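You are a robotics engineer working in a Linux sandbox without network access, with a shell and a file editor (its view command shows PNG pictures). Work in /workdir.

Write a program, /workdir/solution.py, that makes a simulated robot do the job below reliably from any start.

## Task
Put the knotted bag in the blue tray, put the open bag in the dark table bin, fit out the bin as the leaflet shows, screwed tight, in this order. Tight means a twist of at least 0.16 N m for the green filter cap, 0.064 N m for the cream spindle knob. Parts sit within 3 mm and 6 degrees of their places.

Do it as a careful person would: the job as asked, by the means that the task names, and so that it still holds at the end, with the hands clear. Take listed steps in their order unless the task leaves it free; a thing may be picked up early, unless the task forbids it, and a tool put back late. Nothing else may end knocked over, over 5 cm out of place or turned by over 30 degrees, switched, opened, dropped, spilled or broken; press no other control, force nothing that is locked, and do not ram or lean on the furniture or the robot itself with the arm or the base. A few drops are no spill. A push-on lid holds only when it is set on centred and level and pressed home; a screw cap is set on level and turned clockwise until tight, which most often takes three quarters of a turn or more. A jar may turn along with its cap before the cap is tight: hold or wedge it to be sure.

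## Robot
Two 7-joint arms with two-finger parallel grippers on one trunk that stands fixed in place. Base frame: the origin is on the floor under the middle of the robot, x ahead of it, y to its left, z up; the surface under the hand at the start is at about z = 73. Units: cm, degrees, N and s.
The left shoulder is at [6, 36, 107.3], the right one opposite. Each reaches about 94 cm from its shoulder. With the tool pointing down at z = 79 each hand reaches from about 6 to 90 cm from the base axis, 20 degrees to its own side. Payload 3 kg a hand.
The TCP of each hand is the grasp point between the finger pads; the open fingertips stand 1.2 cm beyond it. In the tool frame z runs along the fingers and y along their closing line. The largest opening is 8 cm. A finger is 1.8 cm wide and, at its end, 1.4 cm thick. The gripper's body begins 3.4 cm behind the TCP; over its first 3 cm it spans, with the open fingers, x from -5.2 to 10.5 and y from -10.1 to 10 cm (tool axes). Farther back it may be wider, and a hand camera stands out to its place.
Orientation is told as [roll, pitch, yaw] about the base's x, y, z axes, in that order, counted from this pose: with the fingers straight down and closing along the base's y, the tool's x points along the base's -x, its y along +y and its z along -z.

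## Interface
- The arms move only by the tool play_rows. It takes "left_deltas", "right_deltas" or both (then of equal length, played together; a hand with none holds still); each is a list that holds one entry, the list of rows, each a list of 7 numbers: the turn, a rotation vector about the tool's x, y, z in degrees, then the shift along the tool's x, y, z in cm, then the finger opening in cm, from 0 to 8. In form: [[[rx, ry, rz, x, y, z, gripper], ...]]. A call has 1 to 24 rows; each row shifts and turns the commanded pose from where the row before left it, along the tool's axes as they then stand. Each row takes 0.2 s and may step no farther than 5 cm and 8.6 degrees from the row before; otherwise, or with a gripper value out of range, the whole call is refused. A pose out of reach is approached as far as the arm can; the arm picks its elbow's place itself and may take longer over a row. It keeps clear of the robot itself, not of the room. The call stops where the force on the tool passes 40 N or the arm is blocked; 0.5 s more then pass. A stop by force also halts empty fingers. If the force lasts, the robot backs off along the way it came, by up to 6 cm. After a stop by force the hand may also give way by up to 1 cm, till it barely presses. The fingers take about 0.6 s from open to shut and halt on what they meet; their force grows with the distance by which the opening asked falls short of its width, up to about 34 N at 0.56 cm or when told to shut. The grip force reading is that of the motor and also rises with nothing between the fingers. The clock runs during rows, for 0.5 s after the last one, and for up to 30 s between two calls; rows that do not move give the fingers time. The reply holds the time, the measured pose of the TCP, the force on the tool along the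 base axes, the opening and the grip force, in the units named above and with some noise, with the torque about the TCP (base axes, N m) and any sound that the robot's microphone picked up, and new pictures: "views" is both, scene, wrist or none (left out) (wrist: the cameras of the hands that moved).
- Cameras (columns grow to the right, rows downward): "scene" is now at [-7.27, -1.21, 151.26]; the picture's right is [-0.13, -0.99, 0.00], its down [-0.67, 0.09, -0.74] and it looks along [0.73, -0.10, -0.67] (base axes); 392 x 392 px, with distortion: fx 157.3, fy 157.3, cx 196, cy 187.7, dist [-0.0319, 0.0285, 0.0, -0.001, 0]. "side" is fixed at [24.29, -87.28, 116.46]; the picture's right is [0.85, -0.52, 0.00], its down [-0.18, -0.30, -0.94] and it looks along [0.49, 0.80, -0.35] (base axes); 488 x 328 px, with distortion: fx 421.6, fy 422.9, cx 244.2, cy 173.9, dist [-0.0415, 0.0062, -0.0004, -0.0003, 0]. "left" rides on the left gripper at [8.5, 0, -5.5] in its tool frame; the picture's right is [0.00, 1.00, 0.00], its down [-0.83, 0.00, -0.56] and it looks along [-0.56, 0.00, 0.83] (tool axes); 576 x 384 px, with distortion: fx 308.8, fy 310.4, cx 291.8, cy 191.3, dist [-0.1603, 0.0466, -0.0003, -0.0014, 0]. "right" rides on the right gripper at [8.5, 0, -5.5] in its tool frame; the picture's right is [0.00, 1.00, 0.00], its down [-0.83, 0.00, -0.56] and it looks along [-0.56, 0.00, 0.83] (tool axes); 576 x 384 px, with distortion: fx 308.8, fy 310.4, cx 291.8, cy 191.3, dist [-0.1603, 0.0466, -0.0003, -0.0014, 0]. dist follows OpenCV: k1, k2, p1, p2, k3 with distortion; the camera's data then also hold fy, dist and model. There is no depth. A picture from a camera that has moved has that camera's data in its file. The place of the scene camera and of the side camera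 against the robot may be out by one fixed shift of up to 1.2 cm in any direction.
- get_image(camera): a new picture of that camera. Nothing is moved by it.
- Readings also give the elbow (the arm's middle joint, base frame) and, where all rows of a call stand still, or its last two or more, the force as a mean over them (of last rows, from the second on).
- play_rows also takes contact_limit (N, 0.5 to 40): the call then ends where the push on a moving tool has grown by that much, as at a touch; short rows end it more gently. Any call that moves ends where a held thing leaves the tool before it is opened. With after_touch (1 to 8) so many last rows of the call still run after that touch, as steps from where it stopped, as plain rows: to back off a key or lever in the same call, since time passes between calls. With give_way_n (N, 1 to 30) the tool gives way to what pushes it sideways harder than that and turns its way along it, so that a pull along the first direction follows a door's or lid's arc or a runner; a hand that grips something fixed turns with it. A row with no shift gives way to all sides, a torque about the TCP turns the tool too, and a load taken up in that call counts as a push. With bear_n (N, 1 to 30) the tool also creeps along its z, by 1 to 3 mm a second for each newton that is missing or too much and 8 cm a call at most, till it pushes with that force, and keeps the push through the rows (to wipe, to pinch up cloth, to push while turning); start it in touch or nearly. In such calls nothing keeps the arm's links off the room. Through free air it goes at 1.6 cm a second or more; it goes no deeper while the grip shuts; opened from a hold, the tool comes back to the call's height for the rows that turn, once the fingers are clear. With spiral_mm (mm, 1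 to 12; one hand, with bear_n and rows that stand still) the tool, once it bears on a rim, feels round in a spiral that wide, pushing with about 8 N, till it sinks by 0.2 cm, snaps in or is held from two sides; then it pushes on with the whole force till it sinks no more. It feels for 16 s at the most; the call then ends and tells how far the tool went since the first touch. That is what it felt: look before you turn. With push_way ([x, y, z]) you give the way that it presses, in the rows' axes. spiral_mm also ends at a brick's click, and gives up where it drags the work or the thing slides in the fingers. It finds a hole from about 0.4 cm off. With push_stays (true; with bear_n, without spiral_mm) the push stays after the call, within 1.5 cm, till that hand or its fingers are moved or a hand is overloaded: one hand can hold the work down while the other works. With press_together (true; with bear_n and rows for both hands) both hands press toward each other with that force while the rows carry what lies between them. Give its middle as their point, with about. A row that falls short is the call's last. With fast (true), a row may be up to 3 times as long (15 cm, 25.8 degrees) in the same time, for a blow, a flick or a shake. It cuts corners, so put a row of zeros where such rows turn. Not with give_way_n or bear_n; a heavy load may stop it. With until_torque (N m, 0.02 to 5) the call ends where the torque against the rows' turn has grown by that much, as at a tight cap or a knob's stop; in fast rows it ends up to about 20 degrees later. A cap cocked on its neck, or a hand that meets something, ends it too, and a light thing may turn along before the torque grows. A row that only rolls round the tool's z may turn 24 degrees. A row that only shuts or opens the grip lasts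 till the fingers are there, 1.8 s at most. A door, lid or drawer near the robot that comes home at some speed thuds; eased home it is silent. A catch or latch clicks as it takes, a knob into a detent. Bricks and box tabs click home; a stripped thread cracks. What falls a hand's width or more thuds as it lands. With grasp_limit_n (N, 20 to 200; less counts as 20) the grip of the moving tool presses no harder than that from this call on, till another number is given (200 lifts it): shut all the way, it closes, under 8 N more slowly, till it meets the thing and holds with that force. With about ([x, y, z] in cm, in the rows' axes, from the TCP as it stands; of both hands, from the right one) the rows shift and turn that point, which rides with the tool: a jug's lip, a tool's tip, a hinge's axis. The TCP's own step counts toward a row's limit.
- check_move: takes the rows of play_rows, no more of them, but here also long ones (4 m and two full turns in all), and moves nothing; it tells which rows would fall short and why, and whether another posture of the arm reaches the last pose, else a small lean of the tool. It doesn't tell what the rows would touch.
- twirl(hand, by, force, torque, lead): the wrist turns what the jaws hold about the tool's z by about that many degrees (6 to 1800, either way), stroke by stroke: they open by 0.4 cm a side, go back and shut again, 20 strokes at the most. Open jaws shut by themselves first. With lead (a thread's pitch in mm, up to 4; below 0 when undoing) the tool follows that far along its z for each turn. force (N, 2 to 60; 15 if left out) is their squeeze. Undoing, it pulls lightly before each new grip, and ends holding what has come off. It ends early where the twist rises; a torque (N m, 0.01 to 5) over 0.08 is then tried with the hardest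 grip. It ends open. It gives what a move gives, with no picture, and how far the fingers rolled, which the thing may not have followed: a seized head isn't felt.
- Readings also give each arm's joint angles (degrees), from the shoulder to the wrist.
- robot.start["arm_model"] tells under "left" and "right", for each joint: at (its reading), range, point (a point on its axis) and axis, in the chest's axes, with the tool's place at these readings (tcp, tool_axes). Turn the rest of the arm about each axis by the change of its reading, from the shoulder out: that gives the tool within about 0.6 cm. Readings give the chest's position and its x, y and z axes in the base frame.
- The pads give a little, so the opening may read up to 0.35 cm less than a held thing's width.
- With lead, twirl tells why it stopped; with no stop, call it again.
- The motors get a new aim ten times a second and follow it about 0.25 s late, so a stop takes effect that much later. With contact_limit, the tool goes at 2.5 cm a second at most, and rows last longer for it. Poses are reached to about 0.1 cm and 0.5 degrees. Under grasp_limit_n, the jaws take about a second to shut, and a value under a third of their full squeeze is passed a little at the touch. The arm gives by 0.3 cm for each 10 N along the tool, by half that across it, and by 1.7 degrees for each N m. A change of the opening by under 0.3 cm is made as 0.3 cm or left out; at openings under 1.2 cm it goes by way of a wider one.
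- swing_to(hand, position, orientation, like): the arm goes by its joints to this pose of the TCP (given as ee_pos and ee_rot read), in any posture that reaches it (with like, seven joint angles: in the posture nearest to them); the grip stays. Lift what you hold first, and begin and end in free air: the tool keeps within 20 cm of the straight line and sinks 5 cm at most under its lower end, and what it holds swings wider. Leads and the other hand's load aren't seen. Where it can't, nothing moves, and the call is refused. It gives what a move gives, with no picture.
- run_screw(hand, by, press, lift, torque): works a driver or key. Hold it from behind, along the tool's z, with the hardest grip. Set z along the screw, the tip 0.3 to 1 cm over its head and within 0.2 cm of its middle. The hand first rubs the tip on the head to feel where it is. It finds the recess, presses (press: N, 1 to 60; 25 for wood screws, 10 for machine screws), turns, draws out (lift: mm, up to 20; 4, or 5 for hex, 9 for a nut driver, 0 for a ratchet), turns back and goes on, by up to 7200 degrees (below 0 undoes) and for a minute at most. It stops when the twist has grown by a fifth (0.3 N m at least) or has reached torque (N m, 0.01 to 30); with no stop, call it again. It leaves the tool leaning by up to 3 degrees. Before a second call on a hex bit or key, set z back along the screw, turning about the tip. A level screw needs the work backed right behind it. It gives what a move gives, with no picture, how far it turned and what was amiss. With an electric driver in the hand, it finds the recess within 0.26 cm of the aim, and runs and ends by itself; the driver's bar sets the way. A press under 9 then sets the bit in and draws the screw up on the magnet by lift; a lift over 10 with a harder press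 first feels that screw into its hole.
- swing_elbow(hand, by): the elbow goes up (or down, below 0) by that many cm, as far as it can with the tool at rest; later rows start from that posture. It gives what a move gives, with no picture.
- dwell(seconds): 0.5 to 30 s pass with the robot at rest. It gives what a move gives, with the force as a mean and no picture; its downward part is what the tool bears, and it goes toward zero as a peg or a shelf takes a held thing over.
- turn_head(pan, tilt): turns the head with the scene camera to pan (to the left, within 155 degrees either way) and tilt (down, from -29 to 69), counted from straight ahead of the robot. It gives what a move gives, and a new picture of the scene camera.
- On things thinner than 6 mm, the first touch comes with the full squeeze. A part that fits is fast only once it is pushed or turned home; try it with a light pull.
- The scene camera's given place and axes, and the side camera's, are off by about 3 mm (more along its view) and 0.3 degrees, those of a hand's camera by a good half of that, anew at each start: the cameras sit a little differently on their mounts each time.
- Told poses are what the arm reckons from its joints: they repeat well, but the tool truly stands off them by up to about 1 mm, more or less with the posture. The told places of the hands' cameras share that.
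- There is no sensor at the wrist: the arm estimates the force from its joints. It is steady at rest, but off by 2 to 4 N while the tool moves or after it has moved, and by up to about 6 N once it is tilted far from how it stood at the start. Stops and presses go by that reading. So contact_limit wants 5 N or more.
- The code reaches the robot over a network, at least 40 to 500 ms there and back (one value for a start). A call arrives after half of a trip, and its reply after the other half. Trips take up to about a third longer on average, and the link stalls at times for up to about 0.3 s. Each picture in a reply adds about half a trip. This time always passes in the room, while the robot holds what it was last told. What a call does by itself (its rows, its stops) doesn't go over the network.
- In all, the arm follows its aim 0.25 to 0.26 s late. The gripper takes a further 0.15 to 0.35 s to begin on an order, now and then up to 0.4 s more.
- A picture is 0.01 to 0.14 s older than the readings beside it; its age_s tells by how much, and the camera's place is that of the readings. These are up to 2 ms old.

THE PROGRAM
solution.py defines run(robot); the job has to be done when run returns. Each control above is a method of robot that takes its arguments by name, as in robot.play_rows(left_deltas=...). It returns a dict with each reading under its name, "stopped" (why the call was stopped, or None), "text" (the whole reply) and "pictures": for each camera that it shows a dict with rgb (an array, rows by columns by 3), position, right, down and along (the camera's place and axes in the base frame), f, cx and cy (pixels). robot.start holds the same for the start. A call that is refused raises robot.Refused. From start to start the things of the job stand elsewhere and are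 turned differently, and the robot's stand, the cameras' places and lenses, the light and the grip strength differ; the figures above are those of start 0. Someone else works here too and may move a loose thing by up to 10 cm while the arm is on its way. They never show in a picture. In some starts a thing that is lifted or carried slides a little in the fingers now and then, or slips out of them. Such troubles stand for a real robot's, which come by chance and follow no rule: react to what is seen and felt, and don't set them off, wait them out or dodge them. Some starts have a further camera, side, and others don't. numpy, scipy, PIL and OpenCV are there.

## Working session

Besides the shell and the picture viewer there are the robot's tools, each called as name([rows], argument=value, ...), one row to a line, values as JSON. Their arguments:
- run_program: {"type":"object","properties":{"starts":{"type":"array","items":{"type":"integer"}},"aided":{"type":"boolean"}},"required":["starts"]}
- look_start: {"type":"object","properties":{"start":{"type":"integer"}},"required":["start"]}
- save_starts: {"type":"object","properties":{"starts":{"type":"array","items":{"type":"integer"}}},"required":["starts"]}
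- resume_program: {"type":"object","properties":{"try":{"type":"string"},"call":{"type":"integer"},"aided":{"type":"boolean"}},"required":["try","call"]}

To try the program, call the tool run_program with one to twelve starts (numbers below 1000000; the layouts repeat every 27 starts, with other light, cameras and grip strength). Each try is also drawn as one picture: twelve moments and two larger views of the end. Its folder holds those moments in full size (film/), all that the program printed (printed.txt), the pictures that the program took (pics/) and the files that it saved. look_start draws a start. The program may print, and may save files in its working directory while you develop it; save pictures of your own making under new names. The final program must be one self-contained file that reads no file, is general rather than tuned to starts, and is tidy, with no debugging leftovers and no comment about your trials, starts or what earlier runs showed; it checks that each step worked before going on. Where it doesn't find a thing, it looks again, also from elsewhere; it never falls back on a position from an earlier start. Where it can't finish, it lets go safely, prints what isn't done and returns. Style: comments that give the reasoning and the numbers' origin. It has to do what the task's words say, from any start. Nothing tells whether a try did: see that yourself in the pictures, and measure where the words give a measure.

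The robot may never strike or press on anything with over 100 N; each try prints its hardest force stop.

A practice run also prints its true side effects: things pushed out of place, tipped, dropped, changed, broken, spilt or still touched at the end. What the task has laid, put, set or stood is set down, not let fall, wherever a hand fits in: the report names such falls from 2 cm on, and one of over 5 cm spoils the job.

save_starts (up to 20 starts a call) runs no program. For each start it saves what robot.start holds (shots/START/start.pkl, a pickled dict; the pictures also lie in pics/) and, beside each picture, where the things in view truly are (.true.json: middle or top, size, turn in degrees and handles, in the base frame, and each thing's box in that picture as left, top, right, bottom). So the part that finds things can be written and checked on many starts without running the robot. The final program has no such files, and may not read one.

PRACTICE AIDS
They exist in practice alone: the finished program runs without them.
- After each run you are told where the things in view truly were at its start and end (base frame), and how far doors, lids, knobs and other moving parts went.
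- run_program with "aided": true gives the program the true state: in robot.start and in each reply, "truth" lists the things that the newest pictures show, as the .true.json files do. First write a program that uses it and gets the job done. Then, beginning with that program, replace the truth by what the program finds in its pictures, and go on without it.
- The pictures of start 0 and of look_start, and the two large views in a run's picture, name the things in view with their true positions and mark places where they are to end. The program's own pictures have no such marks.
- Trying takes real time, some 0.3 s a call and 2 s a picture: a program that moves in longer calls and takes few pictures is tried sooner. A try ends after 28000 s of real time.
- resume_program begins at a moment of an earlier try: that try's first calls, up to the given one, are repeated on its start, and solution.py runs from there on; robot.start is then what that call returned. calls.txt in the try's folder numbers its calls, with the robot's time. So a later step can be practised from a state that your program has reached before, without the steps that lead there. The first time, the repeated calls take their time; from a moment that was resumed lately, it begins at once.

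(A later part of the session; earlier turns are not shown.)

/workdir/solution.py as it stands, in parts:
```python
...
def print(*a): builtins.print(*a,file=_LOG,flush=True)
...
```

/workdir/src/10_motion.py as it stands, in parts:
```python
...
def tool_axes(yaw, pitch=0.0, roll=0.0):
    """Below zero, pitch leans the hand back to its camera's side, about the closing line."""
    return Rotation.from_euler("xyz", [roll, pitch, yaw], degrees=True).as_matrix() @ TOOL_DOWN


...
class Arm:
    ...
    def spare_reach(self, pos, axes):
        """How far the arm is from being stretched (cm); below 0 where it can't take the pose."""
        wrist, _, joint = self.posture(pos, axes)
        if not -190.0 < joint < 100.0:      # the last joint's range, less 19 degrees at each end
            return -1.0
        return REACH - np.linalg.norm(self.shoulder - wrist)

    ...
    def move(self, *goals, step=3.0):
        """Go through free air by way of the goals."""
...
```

```bash
cd /workdir && cat dev/lib.py dev/truthmap.py dev/base.py dev/lg.sh dev/mont.py dev/tab.py
```

```text
import sys,glob,pickle,json; sys.path.insert(0,'/workdir/dev')
for _f in sorted(glob.glob('/workdir/src/*.py')): exec(compile(open(_f).read(),_f,'exec'))
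from tab import truth
exec(open('/workdir/dev/truthmap.py').read())
class FakeRobot:
    def __init__(s,st): s.start=st
def calib(pic,arm):
    arm.mount_error=np.zeros(3); v=View(pic,arm)
    fr=[np.r_[v.axes[:,i]*k,0,0,0] for i,k in((0,.45),(1,.45),(2,.45))]
    p,_,q=fit_edges([v],edges_of_fingertips,arm.pos,arm.axes,fr,3)
    arm.mount_error=(arm.pos-p)@arm.axes; return q
def draw(v,P,centre=None,half=None,size=300,g=.8,txt=''):
    uv=v.project(P) if len(P) else np.zeros((0,2))
    c=(uv.max(0)+uv.min(0))/2 if centre is None else centre; half=half or max(14,np.ptp(uv,axis=0).max()*.62); sc=size/2/half
    M=np.array([[-sc,0,size/2+sc*c[0]],[0,-sc,size/2+sc*c[1]]])
    im=cv2.warpAffine(v.image,M,(size,size),flags=cv2.INTER_CUBIC); im=(255*(np.clip(im,0,255)/255.)**g).astype(np.uint8)
    for u in uv@M[:,:2].T+M[:,2]: cv2.circle(im,(int(round(u[0])),int(round(u[1]))),1,(255,0,0),-1)
    cv2.putText(im,txt,(2,12),0,.4,(255,255,0))
    return im
def save(f,ims,cols):
    ims=list(ims)
    while len(ims)%cols: ims.append(np.zeros_like(ims[0]))
    cv2.imwrite(f,np.vstack([np.hstack(ims[i:i+cols]) for i in range(0,len(ims),cols)])[:,:,::-1])
np.set_printoptions(precision=2,suppress=True,linewidth=200)
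KINDMAP={'knotted bag':KNOTTED_BAG,'open bag':OPEN_BAG,'green rim ring':RING,'cream bin lid':LID,'charcoal filter':FILTER,'small bag roll':ROLL,'round wooden brush':BRUSH,'small scent bottle':BOTTLE,'green filter cap':CAP,'cream spindle knob':KNOB,'blue tray':TRAY,'dark table bin':BIN}
def true_things(T):
    out=[]
    for t in T:
        k=KINDMAP.get(t['name'])
        if k is None or 'centre' not in t: continue
        th=Thing(k); c=np.array(t['centre'],float); th.raw=t
        th.pos=np.array([c[0],c[1],t['foot_top_z'][0] if 'foot_top_z' in t else t['top_z']-10.9])
        if k.slab:
            th.axes=turn(UP,t['yaw']+90); th.pos=th.pos-th.axes@[*k.slab[4],0]
        out.append(th)
    return out
import numpy as np, cv2, time, pickle, json
from scipy.spatial.transform import Rotation as Rot
DOWN=np.diag([-1.,1.,-1.])
def rot_of(rpy): return Rot.from_euler('xyz',rpy,degrees=True).as_matrix()@DOWN
def rpy_of(R): return Rot.from_matrix(R@DOWN).as_euler('xyz',degrees=True)
class Bot:
    def __init__(s,robot):
        s.r=robot; s.last=robot.start; s.grip={h:8.0 for h in('left','right')}
    def pose(s,h): return np.array(s.last[h+'_ee_pos'],float),rot_of(s.last[h+'_ee_rot'])
    def rows(s,h,way,step=4.0,ang=8.0):
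        p,R=s.pose(h); out=[]
        for q,Q in way:
            q=np.array(q,float)
            rv=Rot.from_matrix(R.T@Q).as_rotvec(degrees=True)
            n=int(max(1,np.ceil(np.linalg.norm(q-p)/step),np.ceil(np.linalg.norm(rv)/ang)))
            d=(q-p)/n
            for i in range(n):
                out.append([*(rv/n),*(R.T@d),s.grip[h]])
                R=R@Rot.from_rotvec(rv/n,degrees=True).as_matrix()
            p=q
        return [[float(x) for x in r] for r in out]
    def play(s,h,rows,**k):
        for i in range(0,len(rows),24):
            kk=dict(k)
            if i+24<len(rows): kk.pop('views',None)
            s.last=s.r.play_rows(**{h+'_deltas':[rows[i:i+24]]},**kk)
            if s.last['stopped']: break
        return s.last
    def go(s,h,p,R,step=4.0,**k):
        r=s.play(h,s.rows(h,[(p,R)],step),**k)
        q,Q=s.pose(h)
        (np.linalg.norm(q-p)>0.2) and print('go',h,np.round(p,2),'err',np.round(q-p,2),np.round(Rot.from_matrix(R.T@Q).as_rotvec(degrees=True),2),r[h+'_ft_force'],r['clock'])
        return r
    def pic(s,h):
        r=s.r.get_image(camera=h); return r['pictures'][h]
CAM=np.array([8.5,0,-5.5]); ALONG=np.array([-0.562,0,0.827])
def look_pose(target,dist,pitch,yaw):
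    R=rot_of([0,pitch,yaw])
    return np.array(target)-R@(ALONG*dist+CAM),R
import builtins
_LOG=open('log.txt','w')
def print(*a): builtins.print(*a,file=_LOG,flush=True)
def show(r,h,tag=''):
    extra=[l for l in r['text'].split('\n') if not l.startswith(('left_','right_','chest','head','clock','left joints','right joints'))]
    print(tag,r['clock'],'p',r[h+'_ee_pos'],'r',r[h+'_ee_rot'],'F',r[h+'_ft_force'],'T',r[h+'_wrist_torque'],'w',r[h+'_gripper_width'],r[h+'_grip_force'],*extra)
def tr(r,name): return [(t.get('centre'),t.get('tilt'),t.get('yaw'),t.get('foot_top_z',t.get('corners'))) for t in r.get('truth',[]) if name in t['name']]
def jaws(b,h,w,**k):
    b.grip[h]=w; r=b.play(h,[[0,0,0,0,0,0,w]],**k); show(r,h,'jaws'); return r
def still(b,h,n=2,**k):
    r=b.play(h,[[0,0,0,0,0,0,b.grip[h]]]*n,**k); show(r,h,'still'); return r
sed 's/stopped in row \([0-9]*\) ([a-z]* hand): the force on the tool changed by as much as was asked; the commanded pose now lies on the row.s line, as far along as the tool got/TOUCH\1/; s/, /,/g; s/  */ /g' $1/log.txt | cut -c1-${2:-330}
import sys,glob
from PIL import Image,ImageDraw
def mont(files,out,cols=2,sc=1.3,crop=None):
    ims=[]
    for f in files:
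        a=Image.open(f).convert('RGB')
        if 'left' in f.split('/')[-1] or 'right' in f.split('/')[-1]: a=a.rotate(180)
        if crop: a=a.crop(crop)
        a=a.resize((int(a.width*sc),int(a.height*sc)),Image.LANCZOS)
        ImageDraw.Draw(a).text((3,3),'/'.join(f.split('/')[-3::2]),fill=(255,255,0)); ims.append(a)
    w=max(a.width for a in ims);h=max(a.height for a in ims)
    M=Image.new('RGB',(w*cols,h*((len(ims)+cols-1)//cols)))
    for i,a in enumerate(ims): M.paste(a,(w*(i%cols),h*(i//cols)))
    M.save(out)
if __name__=='__main__':
    mont(sys.argv[4:],sys.argv[1],int(sys.argv[2]),float(sys.argv[3]))
import json,pickle,glob,os
import numpy as np
def truth(s):
    T={}
    for f in glob.glob(f'/workdir/shots/{s}/pics/*.true.json'):
        for t in json.load(open(f))['things']:
            k=(t['name'],tuple(t.get('centre',t.get('top'))))
            T[k]=t
    return list(T.values())
if __name__=='__main__':
  for s in range(27):
    st=pickle.load(open(f'shots/{s}/start.pkl','rb'))
    print('==',s,st['left_ee_pos'],st['left_ee_rot'],st['right_ee_pos'],st['right_ee_rot'],list(st['pictures']),st['chest position'],st['head pan, tilt'])
    for t in sorted(truth(s),key=lambda t:t['name']):
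        if t['name']=='carry tray':continue
        print('   ',t['name'],t.get('centre'),t.get('size'),t.get('yaw'),t.get('tilt') or '')
```

View /workdir/start0/pics/000_scene.png

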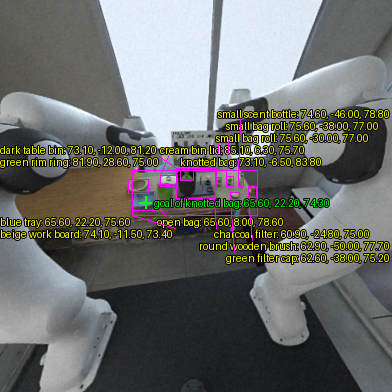

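View /workdir/start0/pics/000_side.png

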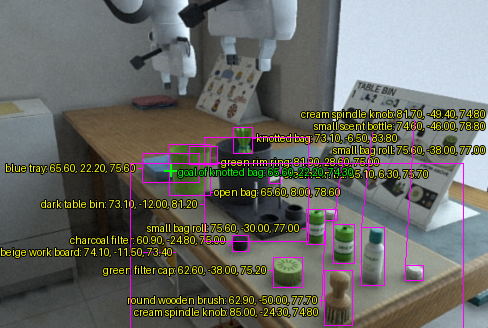

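```bash
cd /workdir && cat dev/e4.py dev/e5.py; python dev/lay.py | head -60; ls runs/006_start0 runs/006_start0/pics | head -60
```

```text
def run(robot):
    b=Bot(robot); h='left'
    O=np.array([73.2,-12.06,0]); B=O+[0,5.5,0]
    def L(h,t,d,pitch,yaw):
        p,R=look_pose(t,d,pitch,yaw); r=b.go(h,p,R); return r
    def see(n,c='right'):
        r=robot.get_image(camera=c); print(n,tr(r,n),tr(r,'table bin')[-1:],tr(r,'lid'),tr(r,'ring'))
    def go2(h,p,R): b.go(h,p,R,step=2); b.go(h,p,R); return b.go(h,p,R)
    D=np.array([80,9.4,0]); R=rot_of([0,-5,-130]); b.grip[h]=6
    b.go(h,D+[0,0,97],b.pose(h)[1]);b.go(h,D+[0,0,97],R); go2(h,D+[0,0,77.3],R)
    r=jaws(b,h,0,views='wrist'); print(tr(r,'lid'))
    b.go(h,D+[0,0,97],R,step=2); R=rot_of([0,-5,-40])
    b.go(h,B+[0,0,105],R,step=2)
    b.go('right',*look_pose(B+[0,0,101],20,-75,75)); see('lid')
    L('right',B+[0,0,92],22,-50,75)
    go2(h,B+[0,0,94.2],R)
    show(b.go(h,B+[0,0,91],R,step=.2,contact_limit=6),h); see('lid')
    still(b,h,10,bear_n=25); see('lid')
    still(b,h,2); still(b,h,2)
    show(b.play(h,[[0,0,0,0,0,-.1,0]]),h,'up.1')
    jaws(b,h,6)
    show(b.play(h,[[0,0,0,0,0,-.1,6]]),h,'up.1')
    show(b.play(h,[[0,0,0,0,0,-1,6]]),h,'up1')
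    b.go(h,B+[0,0,103],R)
    L('left',B+[0,0,92],28,-45,-75)
    h='right'
    F=np.array([60.9,-24.8,0]); R=rot_of([0,0,0]); b.grip[h]=5
    b.go(h,F+[0,0,100],R); go2(h,F+[0,0,76.6],R)
    r=jaws(b,h,0,views='wrist',grasp_limit_n=20); print(tr(r,'charc'))
    b.go(h,F+[0,0,98],R); b.go(h,B+[0,0,98],R); go2(h,B+[0,0,96],R); see('charc','left')
    show(b.go(h,B+[0,0,92],R,step=.2,contact_limit=6,views='wrist'),h); see('charc','left')
    jaws(b,h,5); b.go(h,B+[0,0,100],R,views='wrist'); see('charc','left')
    F=np.array([62.6,-38,0]); R=rot_of([0,0,-90]); b.grip[h]=7
    b.go(h,F+[0,0,100],R); go2(h,F+[0,0,76],R)
    r=jaws(b,h,0,views='wrist',grasp_limit_n=200); print(tr(r,'cap'))
    b.go(h,F+[0,0,100],R); R=rot_of([0,0,90]); b.go(h,B+[0,0,100],R); go2(h,B+[0,0,97],R); see('cap','left')
    show(b.go(h,B+[0,0,92],R,step=.25,contact_limit=6,views='wrist'),h); see('cap','left')
    for i in range(6):
        show(b.play(h,[[0,0,6,0,0,0,0]]*5,bear_n=4,until_torque=0.2),h,'turn'); see('cap','left')
def run(robot):
    b=Bot(robot); h='right'; b.grip['left']=6; b.grip[h]=0
    def see(n,c='left'):
        r=robot.get_image(camera=c); print(n,tr(r,n),tr(r,'table bin')[-1][:3],tr(r,'lid')[0][2],tr(r,'ring')[0][2])
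    def go2(h,p,R): b.go(h,p,R,step=2); b.go(h,p,R); return b.go(h,p,R)
    done=False
    for s in range(4):
        p=b.pose(h)[0]
        b.play(h,[[0,0,0,0,0,-.045*max(0,b.last[h+'_ft_force'][2]-1),0]])
        jaws(b,h,6.5)
        b.play(h,[[0,0,-20,0,0,0,6.5]]*9); go2(h,[73.25,-6.58,p[2]],rot_of([0,0,90]))
        jaws(b,h,0); see('cap')
        show(b.play(h,[[0,0,0,0,0,.2,0]]*4),h,'press')
        for i in range(12):
            r=b.play(h,[[0,0,3,0,0,0.0025,0]]*5); show(r,h,'turn')
            if abs(r[h+'_wrist_torque'][2])>0.2 or i%4==3: see('cap')
            if abs(r[h+'_wrist_torque'][2])>0.35: done+=1
            if done>3: break
        if done>3: break
    b.play(h,[[0,0,0,0,0,-.045*max(0,b.last[h+'_ft_force'][2]-1),0]])
    jaws(b,h,6.5); b.go(h,b.pose(h)[0]+[0,0,6],b.pose(h)[1]); see('cap')
 0 bin [ 73.1 -12. ] | tray(-7.5,34.2) bag(-7.5,20.0) lid(12.0,18.3) ring(8.8,40.6) flt(-12.2,-12.8) cap(-10.5,-26.0) roll(2.5,-18.0) roll(2.5,-26.0) knob(11.9,-12.3) knob(8.6,-37.4) brush(-10.2,-38.0) btl(1.5,-34.0) 
 1 bin [73.1  3. ] | tray(-7.5,34.2) bag(-7.5,20.0) lid(12.0,18.3) ring(8.9,38.8) flt(-11.9,-16.5) cap(-10.5,-26.0) roll(-15.1,-6.7) roll(0.5,-28.2) knob(0.3,-16.9) knob(-4.5,-26.0) brush(6.7,-37.0) btl(1.5,-34.0) 
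 2 bin [73.1  3. ] | tray(-7.5,34.2) bag(-7.5,20.0) lid(12.0,18.3) ring(10.5,33.7) flt(-15.2,-18.1) cap(9.7,-38.0) roll(13.8,-13.4) roll(2.5,-26.0) knob(-14.7,-6.7) knob(-4.5,-26.0) brush(-6.4,-37.7) btl(1.5,-34.0) 
 3 bin [73.1  3. ] | tray(-7.5,34.2) bag(-7.5,20.0) lid(12.0,18.3) ring(11.9,42.8,T7) flt(-15.9,-11.0) cap(-10.5,-26.0) roll(14.6,-13.3) roll(1.2,-26.8) knob(-15.9,-19.9) knob(-2.6,-19.5) brush(-8.5,-34.0) btl(1.5,-34.0) 
 4 bin [73.1 -2. ] | tray(-7.5,34.2) bag(-7.5,20.0) lid(12.0,18.3) ring(13.5,43.3,T6) flt(-7.1,-17.7) cap(-10.5,-26.0) roll(-16.4,-16.5) roll(2.5,-26.0) knob(-1.6,-17.1) knob(-4.5,-26.0) brush(-5.0,-38.3) btl(1.5,-34.0) 
 5 bin [78.1  3. ] | tray(-7.5,34.2) bag(-7.5,20.0) lid(12.0,18.3) ring(11.4,37.6) flt(-14.4,-6.7) cap(-10.5,-26.0) roll(2.5,-18.0) roll(2.5,-26.0) knob(-8.0,-17.6) knob(-4.5,-26.0) brush(-3.9,-37.4) btl(1.1,-31.4) 
 6 bin [73.1 -2. ] | tray(-7.5,34.2) bag(-7.5,20.0) lid(12.0,18.3) ring(10.5,33.7) flt(0.8,-16.0) cap(-10.5,-26.0) roll(-15.9,-15.8) roll(2.5,-26.0) knob(-4.5,-18.0) knob(3.2,-38.5) brush(-9.8,-38.6) btl(-2.1,-30.6) 
 7 bin [73.1  3. ] | tray(-7.5,34.2) bag(-7.5,20.0) lid(12.0,18.3) ring(10.9,39.2) flt(-13.1,-15.2) cap(-10.5,-26.0) roll(11.8,-13.6) roll(2.5,-26.0) knob(-4.5,-18.0) knob(-4.5,-26.0) brush(-6.0,-38.7) btl(1.0,-31.3) 
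 8 bin [73.1 -2. ] | tray(-7.5,34.2) bag(-7.5,20.0) lid(12.0,18.3) ring(11.3,36.9) flt(11.3,-12.1) cap(-10.5,-26.0) roll(-14.3,-10.3) roll(2.5,-26.0) knob(-12.0,-38.4) knob(-6.0,-39.1) brush(-10.6,-19.8) btl(1.5,-34.0) 
 9 bin [78.1 -7. ] | tray(-7.5,34.2) bag(-7.5,20.0) lid(12.0,18.3) ring(9.2,42.7,T7) flt(-11.3,-12.0) cap(-10.5,-26.0) roll(2.5,-18.0) roll(2.5,-26.0) knob(-9.6,-17.3) knob(-4.5,-26.0) brush(-9.1,-38.2) btl(1.3,-30.9) 
10 bin [73.1 -2. ] | tray(-7.5,34.2) bag(-7.5,20.0) lid(12.0,18.3) ring(12.8,40.4) flt(-15.8,-19.0) cap(-10.5,-26.0) roll(2.5,-18.0) roll(-2.3,-28.6) knob(-10.6,-12.8) knob(-2.2,-23.5) brush(-8.5,-34.0) btl(-0.4,-34.4) 
11 bin [78.1 -7. ] | tray(-7.5,34.2) bag(-7.5,20.0) lid(12.0,18.3) ring(10.5,33.7) flt(-11.2,-11.4) cap(-10.5,-26.0) roll(-10.6,-17.8) roll(2.5,-26.0) knob(-14.1,-2.3) knob(-7.2,-39.5) brush(8.5,-37.9) btl(1.5,-34.0) 
12 bin [73.1 -2. ] | tray(-7.5,34.2) bag(-7.5,20.0) lid(12.0,18.3) ring(10.5,33.7) flt(-3.9,-18.6) cap(-10.5,-26.0) roll(-15.6,-13.0) roll(2.5,-26.0) knob(-17.3,-35.5) knob(-4.5,-26.0) brush(-8.5,-34.0) btl(1.5,-34.0) 
13 bin [73.1 -2. ] | tray(-7.5,34.2) bag(-7.5,20.0) lid(12.0,18.3) ring(12.2,39.3) flt(-13.1,-16.8) cap(-10.5,-26.0) roll(-14.4,-6.8) roll(2.5,-26.0) knob(-4.5,-18.0) knob(-1.0,-39.5) brush(-8.5,-34.0) btl(-2.5,-26.5) 
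14 bin [73.1 -2. ] | tray(-7.5,34.2) bag(-7.5,20.0) lid(12.0,18.3) ring(12.9,37.4) flt(-12.2,-17.0) cap(-10.5,-26.0) roll(2.5,-18.0) roll(0.1,-28.9) knob(-4.0,-16.2) knob(9.7,-39.0) brush(-8.5,-34.0) btl(-1.9,-34.4) 
15 bin [73.1 -2. ] | tray(-7.5,34.2) bag(-7.5,20.0) lid(12.0,18.3) ring(12.2,36.1) flt(-14.9,-5.0) cap(-10.5,-26.0) roll(-10.7,-17.5) roll(2.5,-26.0) knob(14.2,-11.9) knob(-4.5,-26.0) brush(-0.3,-19.9) btl(1.5,-34.0) 
16 bin [73.1 -2. ] | tray(-7.5,34.2) bag(-7.5,20.0) lid(12.0,18.3) ring(11.1,40.1) flt(-15.9,-7.6) cap(7.2,-37.8) roll(-15.6,-15.3) roll(2.5,-26.0) knob(13.3,-12.7) knob(-4.5,-26.0) brush(-8.5,-34.0) btl(0.9,-31.6) 
17 bin [ 73.1 -12. ] | tray(-7.5,34.2) bag(-7.5,20.0) lid(12.0,18.3) ring(9.3,43.4,T6) flt(-12.5,-12.3) cap(-4.5,-19.3) roll(2.5,-18.0) roll(2.5,-26.0) knob(-14.8,-18.7) knob(-1.9,-39.6) brush(-11.2,-37.9) btl(1.5,-34.0) 
18 bin [73.1 -2. ] | tray(-7.5,34.2) bag(-7.5,20.0) lid(12.0,18.3) ring(11.2,38.9) flt(-15.3,-7.2) cap(-10.5,-26.0) roll(-15.2,-18.6) roll(1.3,-26.3) knob(-4.5,-18.0) knob(-10.0,-20.6) brush(-4.4,-38.0) btl(1.5,-34.0) 
19 bin [73.1 -2. ] | tray(-7.5,34.2) bag(-7.5,20.0) lid(12.0,18.3) ring(10.5,33.7) flt(-16.7,-7.6) cap(-10.5,-26.0) roll(-4.6,-17.1) roll(1.6,-29.2) knob(-11.6,-19.7) brush(-10.4,-38.9) btl(1.5,-34.0) 
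20 bin [73.1 -2. ] | tray(-7.5,34.2) bag(-7.5,20.0) lid(12.0,18.3) ring(11.0,36.2) flt(-12.6,-39.4) cap(-10.5,-26.0) roll(-11.3,-14.0) roll(2.5,-26.0) knob(11.9,-12.6) knob(-4.6,-20.9) brush(-8.5,-34.0) btl(1.5,-34.0) 
21 bin [73.1 -2. ] | tray(-7.5,34.2) bag(-7.5,20.0) lid(12.0,18.3) ring(12.6,40.4) flt(12.0,-14.0) cap(-10.5,-26.0) roll(-17.0,-15.0) roll(2.5,-26.0) knob(-11.8,-20.5) knob(1.8,-39.4) brush(-5.9,-37.5) btl(1.5,-34.0) 
22 bin [73.1 -2. ] | tray(-7.5,34.2) bag(-7.5,20.0) lid(12.0,18.3) ring(10.0,36.7) flt(-15.9,-39.3) cap(-10.5,-26.0) roll(-7.9,-18.8) roll(-0.7,-27.8) knob(-15.7,-16.6) knob(2.5,-39.6) brush(-9.0,-38.4) btl(1.5,-34.0) 
23 bin [73.1 -7. ] | tray(-7.5,34.2) bag(-7.5,20.0) lid(12.0,18.3) ring(9.2,39.5) flt(-10.5,-18.0) cap(-10.5,-26.0) roll(-13.2,-11.6) roll(2.5,-26.0) knob(-2.5,-18.7) knob(-4.5,-26.0) brush(-8.5,-34.0) btl(0.3,-32.9) 
24 bin [73.1 -2. ] | tray(-7.5,34.2) bag(-7.5,20.0) lid(12.0,18.3) ring(9.7,37.4) flt(-15.9,-13.6) cap(-3.5,-19.3) roll(2.5,-18.0) roll(2.5,-26.0) knob(-14.4,-0.8) knob(3.6,-39.1) brush(-9.6,-37.0) btl(-1.1,-31.4) 
25 bin [ 73.1 -12. ] | tray(-7.5,34.2) bag(-7.5,20.0) lid(12.0,18.3) ring(10.9,36.0) flt(-13.0,-19.2) cap(-10.5,-26.0) roll(2.5,-18.0) roll(2.5,-26.0) knob(15.0,-12.4) knob(-4.5,-26.0) brush(-8.5,-34.0) btl(0.4,-31.7) 
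26 bin [78.1  3. ] | tray(-7.5,34.2) bag(-7.5,20.0) lid(12.0,18.3) ring(10.7,41.3,T8) flt(-10.5,-18.0) cap(-10.5,-26.0) roll(2.5,-18.0) roll(2.5,-26.0) knob(-14.1,-11.2) knob(-4.3,-20.6) brush(-8.5,-34.0) btl(1.5,-34.0) 
runs/006_start0:
calls.txt
film
film.png
log.txt
pics
printed.txt
solution.py

runs/006_start0/pics:
075_left.json
075_left.png
083_left.json
083_left.png
088_right.json
088_right.png
096_right.json
096_right.png
098_right.json
098_right.png
113_right.json
113_right.png
120_left.json
120_left.png
121_right.json
121_right.png
122_left.json
122_left.png
125_right.json
125_right.png
126_left.json
126_left.png
132_right.json
132_right.png
139_left.json
139_left.png
140_right.json
140_right.png
141_left.json
141_left.png
143_left.json
143_left.png
146_left.json
146_left.png
148_left.json
148_left.png
150_left.json
150_left.png
152_left.json
152_left.png
154_left.json
154_left.png
```

```bash
cd /workdir && cat > dev/build.sh <<'EOF'
#!/bin/sh
# build.sh [dev files...]
cd /workdir; cat src/*.py "$@" > solution.py; python -c "import ast;ast.parse(open('/workdir/solution.py').read())"; wc -l solution.py
EOF
chmod +x dev/build.sh
cat > dev/s1.py <<'EOF'


import pickle
def run(robot):
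    arms={s:Arm(robot,s) for s in('left','right')}
    rec=[]
    for s,a in arms.items():
        rec.append(dict(side=s,pic=robot.start['pictures'][s],pos=a.pos,axes=a.axes,width=a.width,truth=robot.start.get('truth')))
    for k,(cam,yaw,pitch) in enumerate((((62,22,116),0,15),((64,42,112),-15,15))):
        for s,a in arms.items():
            R=tool_axes(yaw*a.outward,pitch); p=np.array([cam[0],cam[1]*a.outward,cam[2]])-R@[8.5,0,-5.5]
            a.move((p,R))
            print(s,a.pos-p,a.spare_reach(p,R))
        for s,a in arms.items():
            r=robot.get_image(camera=s)
            rec.append(dict(side=s,pic=r['pictures'][s],pos=a.pos,axes=a.axes,width=a.width,truth=r.get('truth')))
    pickle.dump(dict(start={k:v for k,v in robot.start.items() if k!='pictures'},rec=rec),open('views.pkl','wb'))
EOF
dev/build.sh dev/s1.py
```

```text
612 solution.py
```

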